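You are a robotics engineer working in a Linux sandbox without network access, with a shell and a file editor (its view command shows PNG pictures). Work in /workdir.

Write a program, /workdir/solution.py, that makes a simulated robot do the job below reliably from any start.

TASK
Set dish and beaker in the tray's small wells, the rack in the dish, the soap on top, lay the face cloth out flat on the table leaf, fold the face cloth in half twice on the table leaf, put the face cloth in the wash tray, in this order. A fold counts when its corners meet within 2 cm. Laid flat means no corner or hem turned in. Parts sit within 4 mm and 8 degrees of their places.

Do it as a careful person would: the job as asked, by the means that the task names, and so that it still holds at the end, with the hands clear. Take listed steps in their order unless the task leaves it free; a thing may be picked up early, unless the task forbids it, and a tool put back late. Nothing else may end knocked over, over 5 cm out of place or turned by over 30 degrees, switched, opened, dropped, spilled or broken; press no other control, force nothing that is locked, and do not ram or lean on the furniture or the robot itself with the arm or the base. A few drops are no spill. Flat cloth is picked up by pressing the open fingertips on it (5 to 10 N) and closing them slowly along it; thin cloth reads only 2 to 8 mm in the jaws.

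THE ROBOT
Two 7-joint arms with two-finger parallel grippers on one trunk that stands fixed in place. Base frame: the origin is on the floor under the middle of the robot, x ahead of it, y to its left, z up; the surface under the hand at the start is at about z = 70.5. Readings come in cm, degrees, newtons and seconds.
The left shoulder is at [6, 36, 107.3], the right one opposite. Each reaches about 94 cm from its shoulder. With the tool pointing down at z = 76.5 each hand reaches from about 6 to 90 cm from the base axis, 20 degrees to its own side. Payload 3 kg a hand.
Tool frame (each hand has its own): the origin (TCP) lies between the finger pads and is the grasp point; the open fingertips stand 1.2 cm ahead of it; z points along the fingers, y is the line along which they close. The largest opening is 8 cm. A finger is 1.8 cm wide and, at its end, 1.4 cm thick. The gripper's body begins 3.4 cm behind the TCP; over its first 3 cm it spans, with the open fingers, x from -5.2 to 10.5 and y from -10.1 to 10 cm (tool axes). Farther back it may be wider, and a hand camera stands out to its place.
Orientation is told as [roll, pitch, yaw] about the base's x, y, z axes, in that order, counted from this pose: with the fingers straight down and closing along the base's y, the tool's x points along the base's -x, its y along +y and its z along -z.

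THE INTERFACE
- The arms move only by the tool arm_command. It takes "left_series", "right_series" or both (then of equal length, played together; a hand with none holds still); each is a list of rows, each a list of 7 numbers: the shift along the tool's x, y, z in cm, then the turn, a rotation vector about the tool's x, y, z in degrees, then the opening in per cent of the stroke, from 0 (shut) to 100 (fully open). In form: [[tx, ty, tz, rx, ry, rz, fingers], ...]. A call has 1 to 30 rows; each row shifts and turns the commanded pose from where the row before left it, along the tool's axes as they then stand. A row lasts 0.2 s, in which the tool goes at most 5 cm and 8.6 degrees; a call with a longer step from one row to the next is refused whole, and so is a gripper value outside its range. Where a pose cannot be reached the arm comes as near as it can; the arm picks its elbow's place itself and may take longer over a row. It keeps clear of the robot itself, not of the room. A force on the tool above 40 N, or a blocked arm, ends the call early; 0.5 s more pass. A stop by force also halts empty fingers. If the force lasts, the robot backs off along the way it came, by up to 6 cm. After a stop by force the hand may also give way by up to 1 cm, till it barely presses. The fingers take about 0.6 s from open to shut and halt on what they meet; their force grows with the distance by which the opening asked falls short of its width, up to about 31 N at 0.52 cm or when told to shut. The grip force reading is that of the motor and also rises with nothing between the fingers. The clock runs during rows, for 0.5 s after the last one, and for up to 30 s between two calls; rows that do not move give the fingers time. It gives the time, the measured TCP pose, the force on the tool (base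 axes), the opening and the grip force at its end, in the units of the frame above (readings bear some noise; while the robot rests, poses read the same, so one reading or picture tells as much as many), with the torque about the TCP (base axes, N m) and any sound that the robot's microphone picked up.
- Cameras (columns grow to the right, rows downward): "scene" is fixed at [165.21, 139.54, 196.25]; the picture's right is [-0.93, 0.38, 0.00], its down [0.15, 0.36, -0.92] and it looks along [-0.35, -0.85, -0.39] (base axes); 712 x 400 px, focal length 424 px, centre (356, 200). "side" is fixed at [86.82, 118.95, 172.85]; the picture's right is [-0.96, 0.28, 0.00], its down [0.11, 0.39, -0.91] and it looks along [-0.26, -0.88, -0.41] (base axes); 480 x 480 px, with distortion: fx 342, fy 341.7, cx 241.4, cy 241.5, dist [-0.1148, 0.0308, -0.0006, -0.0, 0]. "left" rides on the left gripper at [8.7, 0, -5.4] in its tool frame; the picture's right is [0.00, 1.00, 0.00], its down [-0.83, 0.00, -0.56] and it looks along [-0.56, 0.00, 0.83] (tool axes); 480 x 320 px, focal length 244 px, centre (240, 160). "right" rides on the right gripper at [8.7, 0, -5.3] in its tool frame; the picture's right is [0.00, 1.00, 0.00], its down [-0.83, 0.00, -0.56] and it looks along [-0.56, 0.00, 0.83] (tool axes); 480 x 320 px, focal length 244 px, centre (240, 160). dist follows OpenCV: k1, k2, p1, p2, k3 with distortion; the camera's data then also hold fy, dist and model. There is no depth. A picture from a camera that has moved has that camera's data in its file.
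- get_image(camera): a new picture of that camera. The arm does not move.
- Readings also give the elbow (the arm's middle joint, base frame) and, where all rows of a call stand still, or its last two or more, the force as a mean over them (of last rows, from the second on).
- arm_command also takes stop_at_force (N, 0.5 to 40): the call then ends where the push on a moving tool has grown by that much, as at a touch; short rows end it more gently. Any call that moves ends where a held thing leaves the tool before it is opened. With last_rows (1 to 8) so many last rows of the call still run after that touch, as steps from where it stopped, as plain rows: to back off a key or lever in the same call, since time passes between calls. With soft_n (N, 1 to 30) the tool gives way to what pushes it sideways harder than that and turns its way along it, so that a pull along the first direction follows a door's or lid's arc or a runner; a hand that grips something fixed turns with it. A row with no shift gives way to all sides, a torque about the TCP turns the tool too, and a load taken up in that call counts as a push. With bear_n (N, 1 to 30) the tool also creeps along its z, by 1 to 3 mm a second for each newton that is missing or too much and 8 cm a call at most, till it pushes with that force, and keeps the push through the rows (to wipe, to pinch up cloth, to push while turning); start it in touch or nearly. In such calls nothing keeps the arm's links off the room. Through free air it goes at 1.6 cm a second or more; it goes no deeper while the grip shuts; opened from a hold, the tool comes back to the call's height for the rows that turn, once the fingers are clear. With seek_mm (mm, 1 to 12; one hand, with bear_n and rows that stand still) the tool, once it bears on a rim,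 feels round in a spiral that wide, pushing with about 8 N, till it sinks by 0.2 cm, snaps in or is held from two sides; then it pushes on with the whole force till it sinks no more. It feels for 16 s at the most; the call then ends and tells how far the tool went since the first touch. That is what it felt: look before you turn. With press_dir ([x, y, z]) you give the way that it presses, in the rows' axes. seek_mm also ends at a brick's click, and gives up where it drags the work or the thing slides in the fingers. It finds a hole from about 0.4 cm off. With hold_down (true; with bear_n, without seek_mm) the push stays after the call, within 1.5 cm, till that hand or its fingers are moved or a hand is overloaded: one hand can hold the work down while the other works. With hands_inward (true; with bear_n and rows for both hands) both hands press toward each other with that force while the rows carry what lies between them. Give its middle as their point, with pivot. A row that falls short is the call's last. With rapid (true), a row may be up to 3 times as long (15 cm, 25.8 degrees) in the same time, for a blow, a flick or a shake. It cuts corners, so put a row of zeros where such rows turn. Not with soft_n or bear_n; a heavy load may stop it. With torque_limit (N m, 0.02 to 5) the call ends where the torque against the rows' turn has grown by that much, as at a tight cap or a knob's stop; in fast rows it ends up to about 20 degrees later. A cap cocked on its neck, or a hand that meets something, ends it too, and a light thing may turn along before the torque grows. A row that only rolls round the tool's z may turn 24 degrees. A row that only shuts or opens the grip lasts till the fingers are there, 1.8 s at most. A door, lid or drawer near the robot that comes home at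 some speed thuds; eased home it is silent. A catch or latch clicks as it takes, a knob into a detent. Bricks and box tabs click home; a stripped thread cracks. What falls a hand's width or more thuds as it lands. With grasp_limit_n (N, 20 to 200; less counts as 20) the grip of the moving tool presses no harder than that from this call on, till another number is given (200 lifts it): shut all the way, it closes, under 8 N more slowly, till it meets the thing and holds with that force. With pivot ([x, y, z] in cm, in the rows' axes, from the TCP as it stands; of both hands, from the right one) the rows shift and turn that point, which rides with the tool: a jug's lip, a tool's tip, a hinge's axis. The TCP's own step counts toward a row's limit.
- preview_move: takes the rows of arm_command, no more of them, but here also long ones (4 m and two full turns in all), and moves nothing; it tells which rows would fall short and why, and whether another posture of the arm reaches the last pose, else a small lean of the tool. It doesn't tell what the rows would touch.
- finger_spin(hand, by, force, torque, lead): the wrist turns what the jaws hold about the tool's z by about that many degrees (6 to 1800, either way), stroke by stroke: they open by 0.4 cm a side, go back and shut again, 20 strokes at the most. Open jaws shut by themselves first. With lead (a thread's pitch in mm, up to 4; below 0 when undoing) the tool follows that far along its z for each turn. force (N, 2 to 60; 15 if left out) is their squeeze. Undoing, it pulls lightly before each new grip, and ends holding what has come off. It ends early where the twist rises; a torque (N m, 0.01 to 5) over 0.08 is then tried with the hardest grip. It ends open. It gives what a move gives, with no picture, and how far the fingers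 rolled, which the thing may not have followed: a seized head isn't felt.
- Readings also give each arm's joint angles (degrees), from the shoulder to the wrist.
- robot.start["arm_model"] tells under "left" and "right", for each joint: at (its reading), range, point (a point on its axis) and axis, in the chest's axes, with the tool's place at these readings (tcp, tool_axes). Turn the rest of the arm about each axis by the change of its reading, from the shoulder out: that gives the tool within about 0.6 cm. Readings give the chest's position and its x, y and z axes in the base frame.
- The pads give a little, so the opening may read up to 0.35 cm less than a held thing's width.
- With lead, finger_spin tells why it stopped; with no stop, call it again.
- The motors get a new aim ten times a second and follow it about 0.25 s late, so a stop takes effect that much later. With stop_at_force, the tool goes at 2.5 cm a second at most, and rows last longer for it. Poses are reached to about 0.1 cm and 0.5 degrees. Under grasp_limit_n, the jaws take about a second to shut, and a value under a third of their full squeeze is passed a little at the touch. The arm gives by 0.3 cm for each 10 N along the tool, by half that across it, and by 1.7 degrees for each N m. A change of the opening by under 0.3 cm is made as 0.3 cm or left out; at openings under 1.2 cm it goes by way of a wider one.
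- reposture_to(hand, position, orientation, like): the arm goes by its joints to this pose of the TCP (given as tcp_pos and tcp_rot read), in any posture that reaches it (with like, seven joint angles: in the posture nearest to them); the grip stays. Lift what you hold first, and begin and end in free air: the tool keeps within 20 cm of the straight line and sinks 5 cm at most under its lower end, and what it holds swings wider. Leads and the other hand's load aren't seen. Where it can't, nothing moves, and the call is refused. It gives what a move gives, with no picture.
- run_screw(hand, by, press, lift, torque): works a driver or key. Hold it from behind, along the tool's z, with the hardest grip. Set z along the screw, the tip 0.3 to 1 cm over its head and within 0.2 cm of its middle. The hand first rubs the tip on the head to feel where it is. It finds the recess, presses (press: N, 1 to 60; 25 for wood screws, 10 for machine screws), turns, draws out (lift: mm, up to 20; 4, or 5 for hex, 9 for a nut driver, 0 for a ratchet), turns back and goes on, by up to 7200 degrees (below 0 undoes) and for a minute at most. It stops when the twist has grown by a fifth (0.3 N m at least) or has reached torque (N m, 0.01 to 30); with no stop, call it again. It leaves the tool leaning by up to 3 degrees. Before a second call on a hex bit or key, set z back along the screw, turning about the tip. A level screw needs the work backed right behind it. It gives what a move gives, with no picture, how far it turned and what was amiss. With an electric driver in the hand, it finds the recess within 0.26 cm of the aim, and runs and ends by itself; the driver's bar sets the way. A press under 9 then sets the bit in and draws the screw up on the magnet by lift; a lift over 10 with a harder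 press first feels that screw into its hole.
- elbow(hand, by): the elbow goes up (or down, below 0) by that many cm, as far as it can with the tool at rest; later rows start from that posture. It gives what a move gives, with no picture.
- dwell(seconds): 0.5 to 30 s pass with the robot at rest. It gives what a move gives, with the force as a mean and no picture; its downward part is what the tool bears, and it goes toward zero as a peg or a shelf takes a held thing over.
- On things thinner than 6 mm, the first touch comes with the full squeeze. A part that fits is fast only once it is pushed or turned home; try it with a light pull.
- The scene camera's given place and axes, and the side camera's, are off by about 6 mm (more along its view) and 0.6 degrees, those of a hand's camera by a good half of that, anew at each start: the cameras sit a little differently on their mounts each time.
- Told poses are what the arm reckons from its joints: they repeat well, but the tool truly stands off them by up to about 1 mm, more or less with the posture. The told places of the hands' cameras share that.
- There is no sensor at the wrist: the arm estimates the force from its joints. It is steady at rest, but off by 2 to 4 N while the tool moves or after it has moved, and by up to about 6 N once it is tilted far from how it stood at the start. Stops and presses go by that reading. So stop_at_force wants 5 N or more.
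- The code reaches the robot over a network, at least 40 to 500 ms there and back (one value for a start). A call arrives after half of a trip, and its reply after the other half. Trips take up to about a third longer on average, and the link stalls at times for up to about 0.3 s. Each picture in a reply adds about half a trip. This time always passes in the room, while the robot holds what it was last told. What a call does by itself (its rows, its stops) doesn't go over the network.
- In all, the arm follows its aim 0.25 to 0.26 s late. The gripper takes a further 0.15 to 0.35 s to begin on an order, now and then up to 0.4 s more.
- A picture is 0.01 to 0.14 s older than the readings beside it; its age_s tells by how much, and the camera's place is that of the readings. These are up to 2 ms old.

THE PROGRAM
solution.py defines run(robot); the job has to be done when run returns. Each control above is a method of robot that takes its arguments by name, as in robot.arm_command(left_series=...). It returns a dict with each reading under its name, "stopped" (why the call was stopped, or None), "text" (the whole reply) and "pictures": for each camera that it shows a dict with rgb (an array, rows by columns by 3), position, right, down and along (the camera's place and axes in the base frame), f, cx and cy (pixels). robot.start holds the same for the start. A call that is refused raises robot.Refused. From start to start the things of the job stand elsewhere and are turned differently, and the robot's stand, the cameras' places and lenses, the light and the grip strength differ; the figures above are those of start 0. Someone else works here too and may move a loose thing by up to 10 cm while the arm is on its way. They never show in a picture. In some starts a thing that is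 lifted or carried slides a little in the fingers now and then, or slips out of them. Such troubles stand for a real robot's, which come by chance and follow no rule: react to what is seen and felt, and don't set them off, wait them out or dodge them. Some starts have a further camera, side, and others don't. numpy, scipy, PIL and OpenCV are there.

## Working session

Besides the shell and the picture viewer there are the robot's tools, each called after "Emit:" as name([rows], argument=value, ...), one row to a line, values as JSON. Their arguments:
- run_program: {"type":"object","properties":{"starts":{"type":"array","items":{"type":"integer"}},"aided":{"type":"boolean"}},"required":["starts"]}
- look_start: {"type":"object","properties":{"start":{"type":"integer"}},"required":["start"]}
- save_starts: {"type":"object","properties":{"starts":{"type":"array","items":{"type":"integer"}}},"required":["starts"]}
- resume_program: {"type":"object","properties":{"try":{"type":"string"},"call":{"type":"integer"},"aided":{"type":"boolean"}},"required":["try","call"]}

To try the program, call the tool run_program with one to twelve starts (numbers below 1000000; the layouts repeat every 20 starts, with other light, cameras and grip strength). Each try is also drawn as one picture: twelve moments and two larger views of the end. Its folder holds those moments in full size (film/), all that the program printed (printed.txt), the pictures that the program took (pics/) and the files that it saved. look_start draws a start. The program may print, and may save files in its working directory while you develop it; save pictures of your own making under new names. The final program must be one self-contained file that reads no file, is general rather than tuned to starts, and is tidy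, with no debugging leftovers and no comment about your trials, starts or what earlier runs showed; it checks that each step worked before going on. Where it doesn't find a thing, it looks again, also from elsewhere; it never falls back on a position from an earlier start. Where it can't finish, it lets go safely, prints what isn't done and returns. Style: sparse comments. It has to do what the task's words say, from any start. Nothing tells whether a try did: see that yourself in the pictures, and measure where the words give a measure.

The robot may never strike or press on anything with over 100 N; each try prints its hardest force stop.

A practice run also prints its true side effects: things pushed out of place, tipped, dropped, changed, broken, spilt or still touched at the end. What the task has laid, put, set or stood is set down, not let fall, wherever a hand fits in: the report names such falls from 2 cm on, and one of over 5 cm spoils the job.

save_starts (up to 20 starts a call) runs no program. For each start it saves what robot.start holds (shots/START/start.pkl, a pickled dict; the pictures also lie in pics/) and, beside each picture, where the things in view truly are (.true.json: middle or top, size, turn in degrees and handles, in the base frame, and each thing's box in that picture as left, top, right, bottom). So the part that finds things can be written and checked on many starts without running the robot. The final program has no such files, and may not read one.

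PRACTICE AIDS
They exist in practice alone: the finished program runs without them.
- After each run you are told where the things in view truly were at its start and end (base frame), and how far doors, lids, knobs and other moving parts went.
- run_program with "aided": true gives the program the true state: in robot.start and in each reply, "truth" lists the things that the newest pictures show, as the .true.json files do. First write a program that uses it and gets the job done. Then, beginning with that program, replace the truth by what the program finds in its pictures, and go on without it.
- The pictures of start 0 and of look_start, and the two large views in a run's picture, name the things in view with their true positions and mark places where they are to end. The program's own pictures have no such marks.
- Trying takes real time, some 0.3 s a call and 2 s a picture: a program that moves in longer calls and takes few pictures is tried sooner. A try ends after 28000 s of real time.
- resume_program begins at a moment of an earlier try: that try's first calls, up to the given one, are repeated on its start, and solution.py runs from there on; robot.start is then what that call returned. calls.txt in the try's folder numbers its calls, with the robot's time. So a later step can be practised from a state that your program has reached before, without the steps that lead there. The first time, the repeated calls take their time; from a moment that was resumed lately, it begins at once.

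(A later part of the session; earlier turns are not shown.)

Emit:
run_program(starts=[416,409,417,408,403,419,404,412,400,401,415,406], aided=false)

```text
start 416: the program ran to its end; ended at 1025 s after 520 calls; force stops 0; side effects: none; picture: runs/063_start416/film.png
truly, at the start (base frame, cm): soap dish middle [63.8, 8.6, 71.7], turned -84.0 degrees; soap rack middle [58.2, -10.7, 71.3], turned 25.0 degrees; bar of soap middle [55.5, 0.0, 71.6], turned -90.0 degrees; beaker middle [55.6, 10.5, 74.5], turned -99.0 degrees; face cloth middle [40.7, 2.2, 72.4], its own corners [[35.5, 14.7, 70.8], [32.6, 2.7, 71.0], [46.1, -7.8, 70.8], [38.6, 13.4, 73.6]], 37% lying open; table leaf top [50.5, -19.5, 70.5], turned -90.0 degrees; wash tray top [45.5, 26.5, 71.1], turned -90.0 degrees; wash tray middle [49.5, 26.5, 71.5], turned -90.0 degrees; cotton wipe middle [79.0, -23.3, 70.7], its own corners [[74.9, -28.3, 70.6], [81.4, -29.0, 70.8], [83.0, -18.3, 70.6], [76.5, -17.6, 70.7]], 100% lying open; cotton wipe middle [82.6, -35.3, 72.6], its own corners [[83.0, -39.6, 72.4], [86.3, -33.8, 72.4], [86.4, -33.5, 72.6], [83.2, -39.3, 72.7]], 57% lying open; cotton wipe middle [82.2, -35.1, 72.1], its own corners [[81.7, -30.9, 72.1], [78.5, -36.7, 72.0], [78.4, -36.9, 72.2], [81.6, -31.1, 72.4]], 57% lying open; cotton wipe middle [82.5, -35.4, 71.5], its own corners [[83.1, -39.6, 71.4], [86.2, -33.8, 71.3], [86.3, -33.6, 71.6], [83.2, -39.4, 71.6]], 57% lying open; cotton wipe middle [82.2, -35.2, 71.0], its own corners [[81.7, -31.0, 70.9], [78.5, -36.8, 70.8], [78.4, -37.0, 71.1], [81.6, -31.2, 71.1]], 57% lying open; cotton wipe middle [81.9, -44.8, 73.1], its own corners [[81.9, -49.1, 72.9], [85.7, -43.7, 72.9], [85.9, -43.5, 73.2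], [82.1, -48.9, 73.2]], 57% lying open
truly, at the end (base frame, cm): soap dish middle [59.9, 30.5, 72.3], turned -90.0 degrees; soap rack middle [59.9, 30.5, 73.1], turned 90.0 degrees; bar of soap middle [59.9, 30.6, 75.0], turned -91.0 degrees; beaker middle [59.9, 20.7, 75.1], turned -97.0 degrees; face cloth middle [45.1, 26.7, 72.4], its own corners [[38.6, 20.4, 73.7], [37.7, 20.0, 71.4], [37.8, 19.6, 72.0], [37.3, 19.8, 72.5]], 25% lying open; table leaf top [50.5, -19.5, 70.5], turned -90.0 degrees; wash tray top [45.5, 26.5, 71.1], turned -90.0 degrees; wash tray middle [49.5, 26.5, 71.5], turned -90.0 degrees

start 409: the program ran to its end; ended at 388 s after 194 calls; force stops 0; side effects: none; picture: runs/063_start409/film.png
truly, at the start (base frame, cm): soap dish middle [74.5, 3.1, 71.7], turned -87.0 degrees; soap rack middle [71.1, -10.3, 71.3], turned -92.0 degrees; bar of soap middle [64.7, -27.7, 71.6], turned 164.0 degrees; beaker middle [65.5, -0.6, 74.5], turned -108.0 degrees; face cloth middle [52.0, -9.5, 72.3], its own corners [[46.8, 2.7, 70.8], [44.0, -9.1, 70.9], [53.6, -23.3, 70.8], [56.1, 2.4, 70.9]], 36% lying open; table leaf top [60.5, -24.5, 70.5], turned -90.0 degrees; wash tray top [55.5, 21.5, 71.1], turned -90.0 degrees; wash tray middle [59.5, 21.5, 71.5], turned -90.0 degrees
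truly, at the end (base frame, cm): soap dish middle [69.9, 25.5, 72.3], turned -90.0 degrees; soap rack middle [69.9, 25.5, 73.1], turned 90.0 degrees; bar of soap middle [69.9, 25.5, 75.0], turned 89.0 degrees; beaker middle [69.8, 15.7, 75.1], turned -101.0 degrees; face cloth middle [55.4, 21.7, 72.4], its own corners [[48.9, 15.1, 73.8], [49.0, 14.0, 71.4], [49.0, 13.8, 72.2], [48.4, 14.3, 72.6]], 26% lying open; table leaf top [60.5, -24.5, 70.5], turned -90.0 degrees; wash tray top [55.5, 21.5, 71.1], turned -90.0 degrees

start 417: the program ran to its end; ended at 536 s after 273 calls; force stops 0; side effects: none; picture: runs/063_start417/film.png
truly, at the start (base frame, cm): soap dish middle [63.6, 13.9, 71.7], turned -79.0 degrees; soap rack middle [55.4, -6.8, 71.3], turned -66.0 degrees; bar of soap middle [55.0, 10.8, 71.6], turned -87.0 degrees; beaker middle [53.4, 19.1, 74.5], turned -94.0 degrees; face cloth middle [39.9, 5.1, 72.4], its own corners [[37.0, 15.6, 70.8], [32.0, 6.1, 70.8], [43.0, -9.4, 70.8], [41.7, 15.4, 73.7]], 35% lying open; table leaf top [50.5, -9.5, 70.5], turned -90.0 degrees; wash tray top [45.5, 36.5, 71.1], turned -90.0 degrees; wash tray middle [49.5, 36.5, 71.5], turned -90.0 degrees; cotton wipe middle [79.0, -13.3, 70.7], its own corners [[74.9, -18.3, 70.6], [81.4, -19.0, 70.8], [83.0, -8.3, 70.6], [76.5, -7.6, 70.7]], 100% lying open; cotton wipe middle [82.6, -25.3, 72.6], its own corners [[83.1, -29.6, 72.4], [86.3, -23.8, 72.4], [86.4, -23.5, 72.6], [83.2, -29.3, 72.7]], 57% lying open; cotton wipe middle [82.2, -25.1, 72.1], its own corners [[81.7, -20.9, 72.1], [78.5, -26.7, 72.0], [78.4, -26.9, 72.2], [81.6, -21.1, 72.4]], 57% lying open; cotton wipe middle [82.5, -25.4, 71.5], its own corners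 [[83.1, -29.6, 71.4], [86.2, -23.8, 71.3], [86.3, -23.6, 71.6], [83.2, -29.4, 71.6]], 57% lying open; cotton wipe middle [82.2, -25.2, 71.0], its own corners [[81.7, -21.0, 70.9], [78.5, -26.8, 70.8], [78.4, -27.0, 71.1], [81.6, -21.2, 71.1]], 57% lying open; cotton wipe middle [81.9, -34.8, 73.1], its own corners [[81.9, -39.1, 72.9], [85.7, -33.7, 72.9], [85.9, -33.5, 73.2], [82.1, -38.9, 73.2]], 57% lying open
truly, at the end (base frame, cm): soap dish middle [60.0, 40.6, 72.3], turned -90.0 degrees; soap rack middle [60.0, 40.6, 73.1], turned -90.0 degrees; bar of soap middle [60.1, 40.7, 75.0], turned -90.0 degrees; beaker middle [59.9, 30.8, 75.1], turned -85.0 degrees; face cloth middle [45.5, 37.2, 72.5], its own corners [[38.8, 30.2, 73.9], [39.1, 30.5, 71.4], [38.9, 30.5, 71.9], [38.5, 29.0, 72.3]], 27% lying open; table leaf top [50.5, -9.5, 70.5], turned -90.0 degrees; wash tray top [45.5, 36.5, 71.1], turned -90.0 degrees; wash tray middle [49.5, 36.5, 71.5], turned -90.0 degrees

start 408: the program ran to its end; ended at 555 s after 334 calls; force stops 0; side effects: none; picture: runs/063_start408/film.png
truly, at the start (base frame, cm): soap dish middle [72.7, -0.2, 71.7], turned -91.0 degrees; soap rack middle [71.3, -20.7, 71.3], turned 31.0 degrees; bar of soap middle [64.5, -8.9, 71.6], turned -95.0 degrees; beaker middle [64.8, 5.9, 74.5], turned -94.0 degrees; face cloth middle [49.4, -3.6, 72.9], its own corners [[46.4, 7.7, 70.8], [42.6, -2.7, 71.0], [52.3, -17.3, 70.8], [44.3, 3.3, 74.5]], 25% lying open; table leaf top [60.5, -24.5, 70.5], turned -90.0 degrees; wash tray top [55.5, 21.5, 71.1], turned -90.0 degrees; wash tray middle [59.5, 21.5, 71.5], turned -90.0 degrees; cotton wipe middle [89.0, -28.3, 70.7], its own corners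 [[84.9, -33.3, 70.6], [91.4, -34.0, 70.8], [93.0, -23.3, 70.6], [86.5, -22.6, 70.7]], 100% lying open
truly, at the end (base frame, cm): soap dish middle [74.6, 26.0, 72.3], turned -95.0 degrees; soap rack middle [74.5, 25.9, 73.1], turned -95.0 degrees; bar of soap middle [74.7, 26.1, 75.0], turned 85.0 degrees; beaker middle [73.6, 16.2, 75.1], turned -98.0 degrees; face cloth middle [59.6, 23.5, 72.4], its own corners [[52.5, 16.5, 72.5], [51.8, 17.7, 73.2], [51.5, 17.1, 71.4], [52.2, 16.8, 72.0]], 26% lying open; table leaf top [60.5, -24.5, 70.5], turned -90.0 degrees; wash tray top [59.8, 23.3, 71.1], turned -95.0 degrees

start 403: the program ran to its end; ended at 418 s after 241 calls; force stops 0; side effects: none; picture: runs/063_start403/film.png
truly, at the start (base frame, cm): soap dish middle [73.6, 12.7, 71.7], turned -96.0 degrees; soap rack middle [72.3, -0.4, 71.3], turned 49.0 degrees; bar of soap middle [62.0, -13.4, 71.6], turned -15.0 degrees; beaker middle [62.5, 16.0, 74.5], turned -84.0 degrees; face cloth middle [50.9, 0.8, 72.8], its own corners [[46.2, 12.4, 70.8], [44.0, 1.2, 71.0], [53.9, -13.6, 70.8], [46.4, 9.8, 74.9]], 26% lying open; table leaf top [60.5, -14.5, 70.5], turned -90.0 degrees; wash tray top [55.5, 31.5, 71.1], turned -90.0 degrees; wash tray middle [59.5, 31.5, 71.5], turned -90.0 degrees
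truly, at the end (base frame, cm): soap dish middle [69.8, 35.4, 72.3], turned -90.0 degrees; soap rack middle [69.8, 35.5, 73.1], turned 90.0 degrees; bar of soap middle [69.8, 35.5, 75.0], turned -90.0 degrees; beaker middle [69.8, 25.8, 75.1], turned -82.0 degrees; face cloth middle [55.4, 31.6, 72.4], its own corners [[48.9, 24.8, 73.8], [48.2, 24.6, 71.4], [48.5, 24.2, 72.1], [48.4, 23.9, 72.7]], 25% lying open; table leaf top [60.5, -14.5, 70.5], turned -90.0 degrees; wash tray top [55.5, 31.5, 71.1], turned -90.0 degrees; wash tray middle [59.5, 31.5, 71.5], turned -90.0 degrees

start 419: the program ran to its end; ended at 352 s after 205 calls; force stops 0; side effects: none; picture: runs/063_start419/film.png
truly, at the start (base frame, cm): soap dish middle [79.4, 11.3, 71.7], turned -81.0 degrees; soap rack middle [71.9, -17.8, 71.3], turned -87.0 degrees; bar of soap middle [70.2, 4.5, 71.6], turned -90.0 degrees; beaker middle [66.9, 15.1, 74.5], turned -103.0 degrees; face cloth middle [58.2, -1.0, 72.4], its own corners [[51.2, 11.3, 70.8], [49.9, -1.4, 70.8], [64.6, -15.4, 70.8], [58.2, 7.5, 71.9]], 37% lying open; table leaf top [65.5, -14.5, 70.5], turned -90.0 degrees; wash tray top [60.5, 31.5, 71.1], turned -90.0 degrees; wash tray middle [64.5, 31.5, 71.5], turned -90.0 degrees
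truly, at the end (base frame, cm): soap dish middle [74.9, 35.5, 72.3], turned -89.0 degrees; soap rack middle [74.9, 35.5, 73.1], turned 91.0 degrees; bar of soap middle [74.9, 35.6, 75.0], turned -90.0 degrees; beaker middle [74.9, 25.8, 75.1], turned -105.0 degrees; face cloth middle [60.4, 32.0, 72.4], its own corners [[53.5, 25.2, 73.7], [53.7, 24.8, 71.4], [53.6, 24.4, 72.0], [53.6, 23.9, 72.6]], 26% lying open; table leaf top [65.5, -14.5, 70.5], turned -90.0 degrees; wash tray top [60.5, 31.5, 71.1], turned -90.0 degrees; wash tray middle [64.5, 31.5, 71.5], turned -90.0 degrees

start 404: the program ran to its end; ended at 689 s after 362 calls; force stops 0; side effects: none; picture: runs/063_start404/film.png
truly, at the start (base frame, cm): soap dish middle [69.0, -5.7, 71.7], turned -103.0 degrees; soap rack middle [66.1, -28.9, 71.3], turned 17.0 degrees; bar of soap middle [60.0, -15.1, 71.6], turned -104.0 degrees; beaker middle [56.9, 0.9, 74.5], turned -102.0 degrees; face cloth middle [45.9, -8.1, 72.9], its own corners [[41.3, 4.0, 70.8], [39.1, -6.8, 70.8], [49.2, -21.7, 70.8], [44.8, 1.6, 75.7]], 27% lying open; table leaf top [55.5, -29.5, 70.5], turned -90.0 degrees; wash tray top [50.5, 16.5, 71.1], turned -90.0 degrees; wash tray middle [54.5, 16.5, 71.5], turned -90.0 degrees
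truly, at the end (base frame, cm): soap dish middle [65.0, 20.5, 72.3], turned -90.0 degrees; soap rack middle [65.0, 20.5, 73.1], turned -90.0 degrees; bar of soap middle [65.0, 20.5, 75.0], turned -90.0 degrees; beaker middle [64.8, 10.7, 75.1], turned -105.0 degrees; face cloth middle [50.4, 16.8, 72.4], its own corners [[43.3, 10.4, 73.8], [43.1, 9.9, 71.4], [43.6, 9.6, 72.0], [43.3, 9.2, 72.6]], 25% lying open; table leaf top [55.5, -29.5, 70.5], turned -90.0 degrees; wash tray top [50.5, 16.5, 71.1], turned -90.0 degrees

start 412: the program ran to its end; ended at 342 s after 208 calls; force stops 0; side effects: none; picture: runs/063_start412/film.png
truly, at the start (base frame, cm): soap dish middle [69.7, 15.2, 71.7], turned 97.0 degrees; soap rack middle [54.2, -9.8, 71.3], turned 21.0 degrees; bar of soap middle [59.2, 11.3, 71.6], turned -90.0 degrees; beaker middle [58.2, 20.2, 74.5], turned -99.0 degrees; face cloth middle [47.0, 12.6, 72.5], its own corners [[42.6, 24.5, 70.8], [39.2, 12.7, 71.0], [49.7, -1.9, 70.8], [47.7, 22.9, 71.1]], 34% lying open; table leaf top [55.5, -9.5, 70.5], turned -90.0 degrees; wash tray top [50.5, 36.5, 71.1], turned -90.0 degrees; wash tray middle [54.5, 36.5, 71.5], turned -90.0 degrees; cotton wipe middle [84.0, -13.3, 70.7], its own corners [[79.9, -18.3, 70.6], [86.4, -18.9, 70.8], [88.1, -8.2, 70.6], [81.5, -7.6, 70.7]], 100% lying open; cotton wipe middle [87.6, -25.3, 72.6], its own corners [[88.1, -29.5, 72.4], [91.3, -23.8, 72.4], [91.4, -23.5, 72.6], [88.2, -29.3, 72.7]], 57% lying open
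truly, at the end (base frame, cm): soap dish middle [64.7, 40.7, 72.3], turned 90.0 degrees; soap rack middle [64.7, 40.7, 73.1], turned 90.0 degrees; bar of soap middle [64.7, 40.6, 75.0], turned -90.0 degrees; beaker middle [64.7, 30.9, 75.1], turned -92.0 degrees; face cloth middle [50.4, 36.9, 72.4], its own corners [[43.6, 30.1, 73.5], [43.7, 29.7, 71.4], [43.8, 29.4, 72.0], [43.5, 29.1, 72.5]], 26% lying open; table leaf top [55.5, -9.5, 70.5], turned -90.0 degrees; wash tray top [50.4, 36.7, 71.1], turned -90.0 degrees; wash tray middle [54.4, 36.7, 71.5], turned -90.0 degrees

start 400: the program ran to its end; ended at 333 s after 209 calls; force stops 0; side effects: none; picture: runs/063_start400/film.png
truly, at the start (base frame, cm): soap dish middle [74.4, 4.2, 71.7], turned -24.0 degrees; soap rack middle [69.2, -13.2, 71.3], turned 6.0 degrees; bar of soap middle [65.1, 5.9, 71.6], turned -90.0 degrees; beaker middle [71.6, 15.9, 74.5], turned -96.0 degrees; face cloth middle [51.2, 6.8, 72.8], its own corners [[47.7, 18.6, 70.8], [44.6, 8.2, 70.8], [53.2, -7.0, 70.8], [50.4, 17.5, 72.0]], 26% lying open; table leaf top [60.5, -14.5, 70.5], turned -90.0 degrees; wash tray top [55.5, 31.5, 71.1], turned -90.0 degrees; wash tray middle [59.5, 31.5, 71.5], turned -90.0 degrees; cotton wipe middle [89.0, -18.3, 70.7], its own corners [[84.9, -23.3, 70.6], [91.4, -24.0, 70.8], [93.0, -13.3, 70.6], [86.5, -12.6, 70.7]], 100% lying open; cotton wipe middle [92.6, -30.3, 72.6], its own corners [[93.1, -34.6, 72.4], [96.3, -28.8, 72.4], [96.4, -28.5, 72.6], [93.2, -34.3, 72.7]], 57% lying open; cotton wipe middle [92.2, -30.1, 72.1], its own corners [[91.7, -25.9, 72.1], [88.5, -31.7, 72.0], [88.4, -31.9, 72.2], [91.6, -26.1, 72.4]], 57% lying open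; cotton wipe middle [92.5, -30.4, 71.5], its own corners [[93.1, -34.6, 71.4], [96.2, -28.8, 71.3], [96.3, -28.6, 71.6], [93.2, -34.4, 71.6]], 57% lying open; cotton wipe middle [92.2, -30.2, 71.0], its own corners [[91.7, -26.0, 70.9], [88.5, -31.8, 70.8], [88.4, -32.0, 71.1], [91.6, -26.2, 71.1]], 57% lying open; cotton wipe middle [91.9, -39.8, 73.1], its own corners [[91.9, -44.1, 72.9], [95.7, -38.7, 72.9], [95.9, -38.5, 73.2], [92.1, -43.9, 73.2]], 57% lying open; cotton wipe middle [87.0, -47.5, 73.1], its own corners [[86.8, -51.7, 72.9], [90.9, -46.5, 72.9], [91.0, -46.3, 73.4], [87.0, -51.5, 73.2]], 58% lying open; cotton wipe middle [91.6, -39.6, 72.6], its own corners [[91.6, -35.4, 72.6], [87.7, -40.7, 72.4], [87.6, -41.0, 72.7], [91.5, -35.6, 72.9]], 58% lying open
truly, at the end (base frame, cm): soap dish middle [69.9, 35.6, 72.3], turned -90.0 degrees; soap rack middle [63.7, -0.9, 71.3], turned -23.0 degrees; bar of soap middle [65.3, 5.2, 71.6], turned -90.0 degrees; beaker middle [69.8, 25.7, 75.1], turned -92.0 degrees; face cloth middle [51.2, 6.8, 72.8], its own corners [[47.7, 18.6, 70.8], [44.6, 8.2, 70.8], [53.2, -7.0, 70.8], [50.4, 17.5, 72.0]], 26% lying open; table leaf top [60.5, -14.5, 70.5], turned -90.0 degrees; wash tray top [55.5, 31.5, 71.1], turned -90.0 degrees; wash tray middle [59.5, 31.5, 71.5], turned -90.0 degrees
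Stopped: the rack could not be seated. Not done: seat the rack, seat the soap, lay the face cloth flat, fold it once, fold it again, put it in the tray.

start 401: the program ran to its end; ended at 382 s after 193 calls; force stops 0; side effects: none; picture: runs/063_start401/film.png
truly, at the start (base frame, cm): soap dish middle [74.8, 7.8, 71.7], turned -85.0 degrees; soap rack middle [68.0, -8.8, 71.3], turned -35.0 degrees; bar of soap middle [65.7, 5.4, 71.6], turned -103.0 degrees; beaker middle [61.9, 15.4, 74.5], turned -91.0 degrees; face cloth middle [50.7, 6.1, 72.3], its own corners [[44.6, 18.2, 70.8], [43.3, 6.9, 70.9], [57.2, -8.0, 70.8], [52.3, 18.8, 72.1]], 39% lying open; table leaf top [60.5, -14.5, 70.5], turned -90.0 degrees; wash tray top [55.5, 31.5, 71.1], turned -90.0 degrees; wash tray middle [59.5, 31.5, 71.5], turned -90.0 degrees; cotton wipe middle [89.0, -18.3, 70.7], its own corners [[84.9, -23.3, 70.6], [91.4, -24.0, 70.8], [93.0, -13.3, 70.6], [86.5, -12.6, 70.7]], 100% lying open; cotton wipe middle [92.6, -30.3, 72.6], its own corners [[93.1, -34.6, 72.4], [96.3, -28.8, 72.4], [96.4, -28.5, 72.6], [93.2, -34.3, 72.7]], 57% lying open; cotton wipe middle [92.2, -30.1, 72.1], its own corners [[91.7, -25.9, 72.1], [88.5, -31.7, 72.0], [88.4, -31.9, 72.2], [91.6, -26.1, 72.4]], 57% lying open; cotton wipe middle [92.5, -30.4, 71.5], its own corners [[93.1, -34.6, 71.4], [96.2, -28.8, 71.3], [96.3, -28.6, 71.6], [93.2, -34.4, 71.6]], 57% lying open; cotton wipe middle [92.2, -30.2, 71.0], its own corners [[91.7, -26.0, 70.9], [88.5, -31.8, 70.8], [88.4, -32.0, 71.1], [91.6, -26.2, 71.1]], 57% lying open
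truly, at the end (base frame, cm): soap dish middle [70.0, 35.6, 72.3], turned -90.0 degrees; soap rack middle [69.9, 35.6, 73.1], turned 90.0 degrees; bar of soap middle [70.0, 35.6, 75.0], turned -90.0 degrees; beaker middle [69.9, 25.8, 75.1], turned -92.0 degrees; face cloth middle [55.3, 31.7, 72.4], its own corners [[48.5, 25.3, 73.9], [48.4, 24.8, 71.4], [48.1, 24.4, 72.1], [48.2, 24.1, 72.6]], 25% lying open; table leaf top [60.5, -14.5, 70.5], turned -90.0 degrees; wash tray top [55.5, 31.5, 71.1], turned -90.0 degrees; wash tray middle [59.5, 31.5, 71.5], turned -90.0 degrees

start 415: the program ran to its end; ended at 388 s after 203 calls; force stops 0; side effects: none; picture: runs/063_start415/film.png
truly, at the start (base frame, cm): soap dish middle [58.6, -0.4, 71.7], turned -90.0 degrees; soap rack middle [51.9, -11.9, 71.3], turned -145.0 degrees; bar of soap middle [46.8, -29.6, 71.6], turned -32.0 degrees; beaker middle [49.5, 0.1, 74.5], turned -99.0 degrees; face cloth middle [38.1, -7.1, 72.3], its own corners [[34.3, 2.1, 70.8], [29.9, -9.1, 71.0], [42.4, -21.5, 70.8], [42.7, 5.2, 73.5]], 38% lying open; table leaf top [45.5, -29.5, 70.5], turned -90.0 degrees; wash tray top [40.5, 16.5, 71.1], turned -90.0 degrees; wash tray middle [44.5, 16.5, 71.5], turned -90.0 degrees; cotton wipe middle [74.0, -33.3, 70.7], its own corners [[69.9, -38.3, 70.6], [76.4, -38.9, 70.8], [78.1, -28.2, 70.6], [71.5, -27.6, 70.7]], 100% lying open
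truly, at the end (base frame, cm): soap dish middle [54.8, 20.5, 72.3], turned -90.0 degrees; soap rack middle [54.9, 20.6, 73.1], turned -90.0 degrees; bar of soap middle [54.8, 20.7, 75.0], turned -90.0 degrees; beaker middle [54.9, 10.7, 75.1], turned -98.0 degrees; face cloth middle [40.9, 17.7, 72.5], its own corners [[34.3, 11.1, 73.9], [34.1, 10.7, 71.5], [34.2, 10.3, 72.1], [34.0, 9.9, 72.6]], 25% lying open; table leaf top [45.5, -29.5, 70.5], turned -90.0 degrees; wash tray top [40.5, 16.5, 71.1], turned -90.0 degrees; cotton wipe middle [72.0, -62.5, 73.1], its own corners [[71.8, -66.7, 72.9], [75.9, -61.5, 72.9], [76.0, -61.3, 73.4], [72.0, -66.5, 73.2]], 58% lying open; cotton wipe middle [71.7, -62.3, 72.6], its own corners [[71.8, -58.0, 72.5], [67.8, -63.2, 72.5], [67.6, -63.5, 72.8], [71.7, -58.3, 72.8]], 58% lying open; cotton wipe middle [72.0, -62.5, 72.0], its own corners [[71.9, -66.7, 71.8], [75.9, -61.5, 71.8], [76.0, -61.3, 72.1], [72.0, -66.5, 72.1]], 58% lying open; cotton wipe middle [71.6, -62.4, 71.5], its own corners [[71.7, -58.2, 71.4], [67.7, -63.3, 71.3], [67.5, -63.6, 71.6], [71.6, -58.4, 71.7]], 58% lying open; cotton wipe middle [71.9, -62.6, 71.0], its own corners [[71.8, -66.8, 70.8], [75.8, -61.6, 70.8], [76.0, -61.4, 71.1], [72.0, -66.6, 71.1]], 58% lying open

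start 406: the program ran to its end; ended at 929 s after 497 calls; force stops 0; side effects: none; picture: runs/063_start406/film.png
truly, at the start (base frame, cm): soap dish middle [73.8, 13.3, 71.7], turned 90.0 degrees; soap rack middle [63.4, -8.8, 71.3], turned 149.0 degrees; bar of soap middle [65.9, 11.4, 71.6], turned -69.0 degrees; beaker middle [60.2, 21.6, 74.5], turned -88.0 degrees; face cloth middle [52.6, 9.3, 72.4], its own corners [[49.5, 19.5, 70.8], [44.9, 9.6, 70.8], [54.5, -4.8, 70.8], [55.0, 20.6, 72.5]], 34% lying open; table leaf top [60.5, -9.5, 70.5], turned -90.0 degrees; wash tray top [55.5, 36.5, 71.1], turned -90.0 degrees; wash tray middle [59.5, 36.5, 71.5], turned -90.0 degrees; cotton wipe middle [89.0, -13.3, 70.7], its own corners [[84.9, -18.3, 70.6], [91.4, -18.9, 70.8], [93.1, -8.2, 70.6], [86.5, -7.6, 70.7]], 100% lying open; cotton wipe middle [92.6, -25.3, 72.6], its own corners [[93.1, -29.5, 72.4], [96.3, -23.8, 72.4], [96.4, -23.5, 72.6], [93.2, -29.3, 72.7]], 57% lying open; cotton wipe middle [92.2, -25.1, 72.1], its own corners [[91.7, -20.9, 72.1], [88.5, -26.6, 72.0], [88.5, -26.9, 72.2], [91.6, -21.1, 72.4]], 57% lying open; cotton wipe middle [92.5, -25.4, 71.5], its own corners [[93.1, -29.6, 71.4], [96.3, -23.8, 71.3], [96.3, -23.6, 71.6], [93.2, -29.4, 71.6]], 57% lying open; cotton wipe middle [92.2, -25.2, 71.0], its own corners [[91.7, -21.0, 70.9], [88.5, -26.8, 70.8], [88.4, -27.0, 71.1], [91.6, -21.2, 71.1]], 57% lying open; cotton wipe middle [91.9, -34.8, 73.1], its own corners [[91.9, -39.0, 72.9], [95.7, -33.7, 72.9], [95.9, -33.5, 73.2], [92.1, -38.8, 73.2]], 57% lying open
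truly, at the end (base frame, cm): soap dish middle [69.9, 40.6, 72.3], turned 90.0 degrees; soap rack middle [69.9, 40.5, 73.1], turned 90.0 degrees; bar of soap middle [70.0, 40.7, 75.0], turned -91.0 degrees; beaker middle [69.9, 30.8, 75.1], turned -85.0 degrees; face cloth middle [55.4, 36.6, 72.4], its own corners [[48.2, 29.6, 71.4], [48.7, 29.3, 72.0], [48.1, 29.5, 72.4], [48.1, 30.2, 73.3]], 25% lying open; table leaf top [60.5, -9.5, 70.5], turned -90.0 degrees; wash tray top [55.5, 36.5, 71.1], turned -90.0 degrees; wash tray middle [59.5, 36.5, 71.5], turned -90.0 degrees
```

```bash
cd /workdir; cat src/30_parts.py
```

```text
# ---------------------------------------------------------------- the small parts

# A seat's spot in the tray, its floor and rim over the table, and the thing that forms it.
Seat = namedtuple("Seat", "spot floor rim socket")
SEATS = {
    DISH: Seat((10.4, 4.04), 0.6, 2.0, OBLONG_WELL),
    BEAKER: Seat((10.4, -5.7), 0.6, 2.0, ROUND_WELL),
    RACK: Seat((10.4, 4.04), 1.8, 3.0, DISH),
    SOAP: Seat((10.4, 4.04), 3.4, 3.4, DISH),
}
# Height of the TCP over a part's underside when it is gripped.
GRIP_HEIGHT = {DISH: 2.15, BEAKER: 5.7, RACK: 1.7, SOAP: 1.55}
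WELL_FLOOR = TABLE + 0.6
LARGE_WELL = (-4.0, 0.0)
BEAKER_WAITS = (-5.0, 1.0, 0.6)
LEVELS = (TABLE, WELL_FLOOR + 0.3, TABLE + 2.0, TABLE + 3.2)
BODY_HEIGHT = 3.4
BODY_PLAN = ((-5.2, -10.1), (10.5, 10.1))


def box_distance(points, low, high):
    """Distance of points from a box in the plane; below 0 inside it."""
    beyond = np.maximum(np.array(low) - points[..., :2], points[..., :2] - np.array(high))
    return np.linalg.norm(np.maximum(beyond, 0), axis=-1) + np.minimum(beyond.max(axis=-1), 0)


def route(start, goal, toll):
    """The cheapest smooth way between two points of the plane, given a toll for each spot."""
    count = max(2, int(dist(start, goal) / 1.5))
    aside = np.arange(-20, 20.1, 0.5)
    spots = np.linspace(start, goal, count + 1)[:, None] + aside[:, None] * across(unit(goal - start))
    steps = np.hypot(dist(start, goal) / count, aside[:, None] - aside)
    steps[steps > 4.5] = 1e6
    cost, choices = np.where(aside == 0, 0, 1e6), []
    for tolls in toll(spots[1:]):
        options = cost + steps * (1 + tolls[:, None])
        choices.append(options.argmin(axis=1))
        cost = options.min(axis=1)
    lanes = [len(aside) // 2]
    for choice in reversed(choices):
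        lanes.insert(0, choice[lanes[0]])
    way = spots[np.arange(count + 1), lanes]
    way[1:-1] = (way[:-2] + 2 * way[1:-1] + way[2:]) / 4
    return way


class Parts:
    """Finds the tray and the small parts, and puts each part in its seat."""

    def __init__(self, arms):
        self.arms = arms
        self.poses = {}
        self.seated = set()
        self.cloth = np.zeros((0, 2))
        self.leaf_x = None

    @property
    def tray(self):
        return self.poses[TRAY]

    def seat_pose(self, shape, height=None):
        seat = SEATS[shape]
        return Pose(self.tray.point([*seat.spot, seat.floor if height is None else height]),
                    self.tray.yaw - 90)

    # ---- finding

    def find_tray(self):
        """Find the tray, and calibrate the left camera on it."""
        arms = self.arms
        for spot in ((57, 18), (52, 32), (62, 0), (50, -15)):
            views = [arms.inspect("left", at(spot, TABLE), 49)]
            tray = detect(views, TRAY, np.subtract(spot, 22), np.add(spot, 26), within=3)
            if tray is None:
                continue
            views += [arms.inspect("left", tray.foot + (ahead, 0, 0), distance, yaw, pitch)
                      for ahead, distance, yaw, pitch in ((4, 30, 0, 20), (0, 30, -90, 20), (2, 34, -170, 5))]
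            tray = fit([(view, TRAY) for view in views], {TRAY: Pose(tray.foot, wrap(tray.yaw, 180))},
                       mounts=[arms.cameras["left"].mount], reaches=(10, 5, 3, 2))[TRAY]
            if support(views, TRAY, tray)[0] > 0.6:
                self.poses[TRAY] = tray
                return
        raise Failed("the tray was not found")

    def sees_tray(self, view):
        """Whether the tray is about where it was; if so, its pose is brought up to date."""
        tray = fit([(view, TRAY)], {TRAY: self.tray}, spread=(0.5, 0.5, 1, 1, 1, 0.1), reaches=(14, 7, 3))[TRAY]
        seen = support([view], TRAY, tray, 2.5)[0] > 0.65
        if seen:
            self.poses[TRAY] = tray
        return seen

    def follow_tray(self):
        if not self.sees_tray(self.arms.inspect("left", self.tray.foot, 34)):
            self.find_tray()

    def survey(self):
        """Find the parts, and calibrate the right camera on them."""
        arms = self.arms
        self.find_tray()
        self.leaf_x = self.tray.foot[0] + 1
        middle = self.tray.foot + (6, -28, 0)
        views = [arms.inspect("left", middle, 32, -90, 13), arms.inspect("left", middle, 40)]
        for shape in SEATS:
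            pose = detect(views, shape, middle - (20, 32, 0), middle + (16, 20, 0))
            if pose is not None:
                self.poses[shape] = pose
        grid = Grid(middle - (35, 35, 0), middle + (15, 30, 0), 1.0)
        green, seen = grid.merge(views, TABLE + 2, lambda v: v.colour("green"))
        self.cloth = grid.xy[ndimage.binary_erosion((green > 0.4) & (seen > 0.5), iterations=2)]
        found = {shape: pose for shape, pose in self.poses.items() if shape is not TRAY}
        if len(found) > 1:
            middle = at(np.mean([pose.foot for pose in found.values()], axis=0), TABLE)
            views += [arms.inspect("right", middle, 36), arms.inspect("right", middle, 30, 90, 13)]
            self.poses.update(fit(list(product(views, found)), found,
                                  mounts=[arms.cameras["right"].mount], reaches=(9, 5, 3, 2)))
        for shape in SEATS:
            if shape not in self.poses:
                self.find(shape)

    def find(self, shape):
        """Look for a part, first where it was last seen, then along the leaf."""
        spots = [(self.poses.pop(shape).foot, 28)] if shape in self.poses else []
        spots += [(self.tray.foot + (4, y, 0), 38) for y in (-22, 0, -46, -70)]
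        taken = [self.poses[other].foot for other in self.seated if other.colour == shape.colour]
        for spot, distance in spots:
            hand = "left" if spot[1] > -8 else "right"
            views = [self.arms.inspect(hand, at(spot, TABLE), distance, yaw, pitch)
                     for yaw, pitch in ((0, NADIR_PITCH), (-70 * SIDE[hand], 13))]
            pose = detect(views, shape, spot - 0.55 * distance, spot + 0.55 * distance, LEVELS, taken=taken)
            if pose is not None:
                self.poses[shape] = self.settled(views, shape, pose)
                return
        raise Failed(f"the {shape.name} was not found")

    def settled(self, views, shape, pose):
        """The pose put level on a known floor, if it is near enough to one."""
        floor = min((TABLE, WELL_FLOOR, TABLE + TRAY.height), key=lambda z: abs(z - pose.foot[2]))
        if box_distance((pose.foot - self.tray.foot) @ self.tray.axes, (-14.5, -10.5), (14.5, 10.5)) > 0:
            floor = TABLE
        if pose.tilt > 12 or abs(floor - pose.foot[2]) > 0.5:
            return pose
        return fit([(view, shape) for view in views], {shape: Pose(at(pose.foot, floor), pose.yaw)})[shape]

    # ---- gripping

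    def clearance(self, shape, position, axes, others=None):
        """Least distance between the other things and the gripper, opened for this part."""
        least = 20.0
        for other in others or self.poses:
            pose = self.poses[other]
            plan = outline(other)[0]
            points = (pose.point(np.c_[plan, np.full(len(plan), other.height)]) - position) @ axes
            rise = -points[:, 2].min()
            if other is shape or rise < -TIP:
                continue
            span = shape.width / 2 + 2.2 + max(rise, 0)
            low, high = BODY_PLAN if rise > BODY_HEIGHT - 0.4 else ((-1, -span), (1, span))
            least = min(least, box_distance(points, low, high).min())
        return least

    def grasp(self, hand, shape, pose):
        """The best tool pose for gripping a part, and how far it is out of reach."""
        position = pose.point([0, 0, GRIP_HEIGHT[shape]])
        options = []
        for yaw in range(0, 360, 15) if shape is BEAKER else (0, 180):
            axes = pose.axes @ tool_axes(yaw)
            reach = max(strain(hand, position + rise * UP, axes) for rise in (0, 8))
            room = self.clearance(shape, position, axes)
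            detour = abs(twist(hand, position, axes) + 90 * SIDE[hand]) / 100
            cost = 20 * max(reach, 0) + 10 * max(0.3 - room, 0) - min(room, 2) + detour
            options.append((cost, (position, axes), reach))
        return min(options, key=lambda option: option[0])[1:]

    def holds(self, hand, shape):
        return abs(self.arms.gap(hand) - shape.width + 0.1) < 0.45

    def pick(self, hand, shape):
        """Grip a part where it lies. False if it isn't there or isn't held."""
        arms, pose = self.arms, self.poses[shape]
        position, axes = self.grasp(hand, shape, pose)[0]
        arms.opening[hand] = STROKE
        over = shape.height - GRIP_HEIGHT[shape]
        arms.go(hand, (position - (over + 7) * axes[:, 2], axes))
        for _ in range(2):
            view = arms.look(hand)
            pose = fit([(view, shape)], {shape: pose}, reaches=(12, 6, 3))[shape]
            if support([view], shape, pose, 3)[0] < 0.45:
                return False
            self.poses[shape] = pose
            position = pose.point([0, 0, GRIP_HEIGHT[shape]])
            if shape is not BEAKER:
                axes = pose.axes @ tool_axes(0 if axes[:, 1] @ pose.axes[:, 1] > 0 else 180)
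            arms.opening[hand] = shape.width + 1.2
            if not arms.move({hand: [(position - (over + 3) * axes[:, 2], axes)]}, speed=0.5, ease=0, stop_at_force=14):
                return False
        if any(arms.move({hand: [(position, axes)]}, speed=0.5, ease=0, stop_at_force=limit)
               or arms.pose(hand)[0][2] < position[2] + 0.35 for limit in (7, 8)):
            arms.grip({hand: 0}, rows=4)
            if self.holds(hand, shape):
                return True
        self.release(hand, shape)
        return False

    def release(self, hand, shape):
        arms = self.arms
        arms.grip({hand: shape.width + 1.0})
        position, axes = arms.pose(hand)
        arms.move({hand: [(position + 3.5 * UP, axes)]}, speed=1.5)
        arms.opening[hand] = STROKE
        arms.shift({hand: (shape.height - GRIP_HEIGHT[shape] + 4) * UP})

    def in_hand(self, hand, shape, below):
        """The pose of a part held level, `below` the TCP."""
        position, axes = self.arms.pose(hand)
        return Pose(position - below * UP, heading(axes[:, 1]) - 90)

    def carry(self, hand, shape, goal):
        """Take a held part low over the table, round the beaker and the cloth, to above a pose."""
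        arms = self.arms
        position, axes = arms.pose(hand)
        # High enough to clear the tray's rim even if the part slides down in the fingers.
        height = max(goal.foot[2] + 1 + GRIP_HEIGHT[shape], TABLE + 3.6 + 1.15 * GRIP_HEIGHT[shape],
                     WELL_FLOOR + BEAKER.height + 0.7 - BODY_HEIGHT, position[2] + 1.5)

        def toll(spots):
            cost = np.maximum(abs(spots[..., 0] - self.leaf_x) - 12, 0)
            if shape is not BEAKER and BEAKER in self.poses:
                cost += 3 * np.maximum(11 - np.linalg.norm(spots - self.poses[BEAKER].foot[:2], axis=-1), 0)
            if len(self.cloth):
                gap = np.linalg.norm(spots[..., None, :] - self.cloth[::3], axis=-1).min(axis=-1)
                cost += 0.5 * np.maximum(5 - gap, 0)
            return cost

        way = route(position[:2], goal.foot[:2], toll)
        start, end = (at(position, height), axes), (at(goal.foot, height), tool_axes(goal.yaw))
        shares = np.clip(np.linspace(0, 1.3, len(way)), 0, 1)
        path = [(at(xy, height), blend(hand, start, end, share)[1]) for xy, share in zip(way, shares)]
        for leg, speed in (([start], 1.5), (path, 3.0)):
            arrived = arms.move({hand: leg}, speed=speed)
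            if not (arrived and self.holds(hand, shape)):
                self.put_down(hand, shape)
                return False
            self.poses[shape] = self.in_hand(hand, shape, GRIP_HEIGHT[shape])
        return True

    def put_down(self, hand, shape):
        """Set down what is still held, wherever the hand is, and let go."""
        here = self.in_hand(hand, shape, GRIP_HEIGHT[shape])
        if self.holds(hand, shape):
            self.arms.lower(hand, TABLE + GRIP_HEIGHT[shape] - 0.1)
        else:
            here.foot = (2 * here.foot + self.poses[shape].foot) / 3
        self.poses[shape] = here
        self.release(hand, shape)

    # ---- placing

    def free_spot(self, hand, shape):
        """A pose on the leaf where a part can wait, with room for the left hand to take it."""
        options = []
        for x, y, yaw in product(range(-6, 14, 2), range(-56, -16, 2), (-90, -45, 0, 45)):
            pose = Pose(self.tray.foot + (x, y, 0), float(yaw))
            position, axes = pose.point([0, 0, GRIP_HEIGHT[shape]]), tool_axes(yaw)
            reach = max(strain(h, position + 8 * UP, axes) for h in {hand, "left"})
            gaps = [dist(pose.foot, p.foot) - (11 if BEAKER in (shape, other) else 5)
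                    for other, p in self.poses.items() if other is not shape]
            gaps += [np.linalg.norm(self.cloth - pose.foot[:2], axis=1).min(initial=20) - 2]
            cost = 5 * max(reach + 2, 0) + 2 * max(6 - min(gaps), 0) + abs(yaw) / 90
            options.append((cost + dist(pose.foot, self.poses[shape].foot) / 20, pose, position, axes))
        options.sort(key=lambda option: option[0])
        return min(options[:40], key=lambda option:
                   option[0] + 10 * max(1 - self.clearance(shape, *option[2:]), 0))[1]

    def shift_part(self, hand, shape, goal):
        """Move a part to a waiting place; whether it got there."""
        if not (self.pick(hand, shape) and self.carry(hand, shape, goal)):
            self.find(shape)
            return False
        self.arms.lower(hand, goal.foot[2] + GRIP_HEIGHT[shape] - 0.05, speed=0.4)
        self.release(hand, shape)
        self.poses[shape] = goal
        return True

    def socket(self, view, shape):
        """The well or dish that takes a part, or None if it isn't seen; the tray's pose is corrected by it."""
        socket, expected = SEATS[shape].socket, self.seat_pose(shape, WELL_FLOOR - TABLE)
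        seen = fit([(view, socket)], {socket: expected},
                   spread=(0.2, 0.1, 1, 1, 1, 0.3), reaches=(12, 6, 3))[socket]
        if support([view], socket, seen, 2)[0] < 0.45:
            return None
        self.tray.foot += seen.foot - expected.foot
        return seen

    def held(self, view, shape, below):
        """The pose of the part in the left hand, as seen; None if it isn't square in the fingers."""
        look = shape._replace(colour="cool", glossy=False) if shape.glossy else shape
        guess = self.in_hand("left", shape, below)
        for slack in (0.3, 0.02):
            pose = fit([(view, look)], {look: guess}, free=(0, 1, 2, 5),
                       spread=(1, 0.03, slack, 1, 1, 0.5), reaches=(22, 10, 5, 3))[look]
            if abs(pose.foot[2] - guess.foot[2]) > 0.2:
                break
        return pose if self.holds("left", shape) and support([view], look, pose, 2)[0] >= 0.25 else None

    def insert(self, shape):
        """Line the held part up by sight and lower it into its seat. False if it won't go in."""
        arms, seat, below = self.arms, SEATS[shape], GRIP_HEIGHT[shape]
        rim, hover = TABLE + seat.rim, 1.0
        for _ in range(8):
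            position, axes = arms.pose("left")
            arms.move({"left": [(at(position, rim + below + hover), axes)]},
                      speed=0.5, ease=0, settle=1, stop_at_force=12)
            view, (position, axes) = arms.look("left"), arms.pose("left")
            held = self.held(view, shape, below)
            if held is None:
                return False
            below = position[2] - held.foot[2]
            # A part that has slid down in the fingers hides its seat until it is raised again.
            if held.foot[2] < rim + hover - 0.4:
                continue
            beyond = view.without(shape, held)
            socket = self.socket(beyond, shape) if self.sees_tray(beyond) else None
            if socket is None:
                hover += 0.25
                continue
            shift = at(socket.foot - held.foot, 0)
            spin = 0 if shape is BEAKER else wrap(socket.yaw - held.yaw, 180)
            arms.move({"left": [(position + shift, turn(UP, spin) @ axes)]}, speed=1, ease=0)
            if np.linalg.norm(shift) > 0.4:
                continue
            end = max(TABLE + seat.floor + below - 0.05, rim + TIP + 0.05)
            if arms.lower("left", end, speed=0.25) < (0.8 if shape is SOAP else 0.5 * (rim + below - end)):
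                return True
        return False

    def sits(self, shape):
        """Whether the part is seen in its seat, from where the left hand stands."""
        view = self.arms.look("left")
        if not self.sees_tray(view):
            return False
        seat = self.seat_pose(shape)
        # Only the top of the rack shows over the dish's rim.
        sunk = 1.2 if shape is RACK else 0.0
        look = shape._replace(height=shape.height - sunk)
        pose = fit([(view, look)], {look: Pose(seat.foot + sunk * UP, seat.axes)}, reaches=(9, 5, 3))[look]
        self.poses[shape] = Pose(pose.foot - sunk * UP, pose.axes)
        if shape is SOAP:
            self.socket(view.without(shape, pose), shape)
        return support([view], look, pose, 3)[0] > 0.6 and self.in_seat(shape)

    def in_seat(self, shape):
        """Whether the part, as last seen, lies level and square in its seat."""
        pose, seat = self.poses[shape], self.seat_pose(shape)
        square = shape is BEAKER or abs(wrap(pose.yaw - seat.yaw, 180)) < 5
        level = pose.tilt < 6 and abs(pose.foot[2] - seat.foot[2]) < 0.5
        return square and level and dist(pose.foot, seat.foot) < (0.3 if shape is SOAP else 0.4)

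    def seat(self, shape):
        """Bring a part to its seat, by way of the other hand if it is out of the left one's reach."""
        for attempt in range(10):
            # A part that has sunk into a well or the dish is held in its place by it.
            if shape is not SOAP and self.in_seat(shape):
                self.seated.add(shape)
                return
            grip, reach = self.grasp("left", shape, self.poses[shape])
            if reach > 0 and self.grasp("right", shape, self.poses[shape])[1] < reach:
                self.shift_part("right", shape, self.free_spot("right", shape))
                continue
            # The gripper doesn't fill the corners of its plan, so a tight spot is first tried by feel.
            if self.clearance(shape, *grip, [BEAKER]) < (0 if attempt > 1 else -2):
                self.get_past_beaker(shape)
                continue
            if self.pick("left", shape) and self.carry("left", shape, self.seat_pose(shape, SEATS[shape].rim)):
                if self.insert(shape):
                    self.release("left", shape)
                    if self.sits(shape):
                        self.seated.add(shape)
                        return
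                elif not self.holds("left", shape) or self.carry("left", shape, self.free_spot("left", shape)):
                    self.put_down("left", shape)
                self.follow_tray()
            self.find(shape)
            if shape is not BEAKER and BEAKER not in self.seated:
                self.find(BEAKER)
        raise Failed(f"the {shape.name} could not be seated")

    def get_past_beaker(self, shape):
        """Move the beaker off a part that has come to lie too near it; a seated one is put back."""
        was_seated = BEAKER in self.seated
        self.seated.discard(BEAKER)
        if self.shift_part("left", BEAKER, self.free_spot("left", BEAKER)) and was_seated:
            self.shift_part("left", shape, self.free_spot("left", shape))
        if was_seated:
            self.seat(BEAKER)

    def seat_all(self):
        """Seat the parts in their order. The tall beaker waits in the large well till the dish is in."""
        for _ in range(3):
            beyond_reach = self.grasp("left", BEAKER, self.poses[BEAKER])[1] > 0
            if beyond_reach or self.shift_part("left", BEAKER, Pose(self.tray.point(BEAKER_WAITS), -90.0)):
                break
        for shape in SEATS:
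            self.seat(shape)

    def confirm(self, shape):
        """Look again at a seated part, and seat it anew if it has left its place."""
        for _ in range(2):
            seat = self.seat_pose(shape)
            self.arms.opening["left"] = STROKE
            self.arms.go("left", (seat.point([0, 0, shape.height + 7.5]), tool_axes(seat.yaw)))
            if self.sits(shape):
                return
            self.find_tray()
        self.seated.remove(shape)
        self.find(shape)
        self.seat(shape)
```

```bash
cd /workdir && ls runs/063_start400/pics | grep png | sort -n | tr '\n' ' '; awk '{printf "%s:%s%s ", $1,$2,($4=="get_image"?"*":"")}' runs/063_start400/calls.txt; cat mont.py
```

```text
000_left.png 000_right.png 000_scene.png 000_side.png 002_left.png 005_left.png 007_left.png 010_left.png 012_left.png 015_left.png 018_right.png 020_right.png 023_left.png 025_left.png 039_left.png 042_left.png 051_left.png 053_left.png 055_left.png 062_left.png 065_left.png 067_left.png 076_left.png 083_left.png 086_right.png 088_right.png 102_left.png 104_left.png 116_left.png 118_left.png 121_left.png 123_left.png 132_left.png 134_left.png 137_left.png 139_left.png 148_left.png 150_left.png 152_left.png 155_left.png 163_left.png 166_left.png 168_left.png 170_left.png 179_left.png 181_left.png 183_left.png 186_left.png 194_left.png 197_left.png 199_left.png 201_left.png 210_left.png 212_left.png 214_left.png 216_left.png 225_left.png 227_left.png 229_left.png 232_left.png 240_left.png 242_left.png 1:3.2 2:3.5* 3:6.6 4:6.9* 5:10.6 6:10.8* 7:14.1 8:14.3* 9:17.7 10:17.9* 11:21.9 12:22.1* 13:27.3 14:27.5* 15:31.9 16:32.2* 17:37.0 18:37.2* 19:40.0 20:40.2* 21:41.4 22:44.4 23:46.5 24:48.0 25:50.6 26:53.4 27:55.2 28:56.8 29:58.1 30:61.2 31:61.4* 32:64.1 33:64.4*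 34:65.5 35:67.6 36:70.3 37:71.9 38:75.3 39:76.8 40:77.0* 41:78.6 42:78.8* 43:80.2 44:80.4* 45:81.5 46:84.7 47:86.1 48:87.6 49:89.3 50:89.5* 51:91.5 52:91.8* 53:94.3 54:94.5* 55:95.6 56:98.6 57:100.5 58:102.1 59:104.4 60:105.9 61:106.2* 62:107.5 63:110.2 64:111.7 65:113.3 66:114.6 67:114.9* 68:118.9 69:119.1* 70:121.6 71:121.8* 72:122.9 73:124.8 74:126.9 75:128.4 76:129.8 77:133.0 78:134.4 79:135.9 80:137.1 81:142.4 82:142.7* 83:145.3 84:145.6* 85:146.8 86:148.7 87:150.9 88:152.4 89:154.6 90:156.7 91:158.3 92:159.4 93:161.5 94:161.8* 95:164.8 96:165.1* 97:168.6 98:168.8* 99:171.5 100:171.8* 101:172.9 102:174.7 103:175.9 104:177.2 105:178.8 106:180.7 107:182.6 108:182.9* 109:185.9 110:186.2* 111:189.6 112:189.8* 113:192.3 114:192.5* 115:193.6 116:195.2 117:196.5 118:197.8 119:199.4 120:201.0 121:203.0 122:203.2* 123:206.3 124:206.5* 125:209.8 126:210.1* 127:212.8 128:213.0* 129:214.1 130:215.8 131:217.1 132:218.4 133:219.9 134:221.1 135:223.0 136:223.4* 137:226.5 138:226.7* 139:230.2 140:230.4* 141:233.1 142:233.3* 143:234.4 144:236.2 145:237.4 146:238.8 147:240.3 148:241.9 149:243.9 150:244.1* 151:247.2 152:247.5* 153:250.9 154:251.2* 155:253.8 156:254.1* 157:255.2 158:256.8 159:258.0 160:259.4 161:260.9 162:262.1 163:264.0 164:264.3* 165:267.3 166:267.6* 167:270.9 168:271.1* 169:273.8 170:274.1* 171:275.2 172:276.9 173:278.1 174:279.5 175:281.0 176:282.2 177:284.1 178:284.4* 179:287.6 180:287.8* 181:291.2 182:291.5* 183:294.2 184:294.4* 185:295.5 186:297.2 187:298.5 188:299.9 189:301.4 190:302.6 191:304.5 192:304.7* 193:307.8 194:308.0* 195:311.4 196:311.6* 197:314.1 198:314.4* 199:315.4 200:317.2 201:318.4 202:319.8 203:321.3 204:322.5 205:324.4 206:324.6* 207:327.7 208:327.9* 209:332.5 import sys,cv2,numpy as np
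def mont(files,out,cols=4,scale=1.0,labels=None):
    ims=[cv2.imread(f) if isinstance(f,str) else f for f in files]
    h=max(i.shape[0] for i in ims); w=max(i.shape[1] for i in ims)
    rows=(len(ims)+cols-1)//cols
    H,W=int(h*scale),int(w*scale)
    M=np.zeros((rows*H,cols*W,3),np.uint8)
    for k,i in enumerate(ims):
        i=cv2.resize(i,None,fx=scale,fy=scale,interpolation=cv2.INTER_CUBIC if scale>1 else cv2.INTER_AREA)[:H,:W].copy()
        if labels: cv2.putText(i,str(labels[k]),(3,14),0,0.5,(0,255,255),1)
        M[k//cols*H:k//cols*H+i.shape[0],k%cols*W:k%cols*W+i.shape[1]]=i
    cv2.imwrite(out,M)
if __name__=='__main__':
    import os
    out,cols,scale=sys.argv[1],int(sys.argv[2]),float(sys.argv[3])
    mont(sys.argv[4:],out,cols,scale,[os.path.basename(f) for f in sys.argv[4:]])
```

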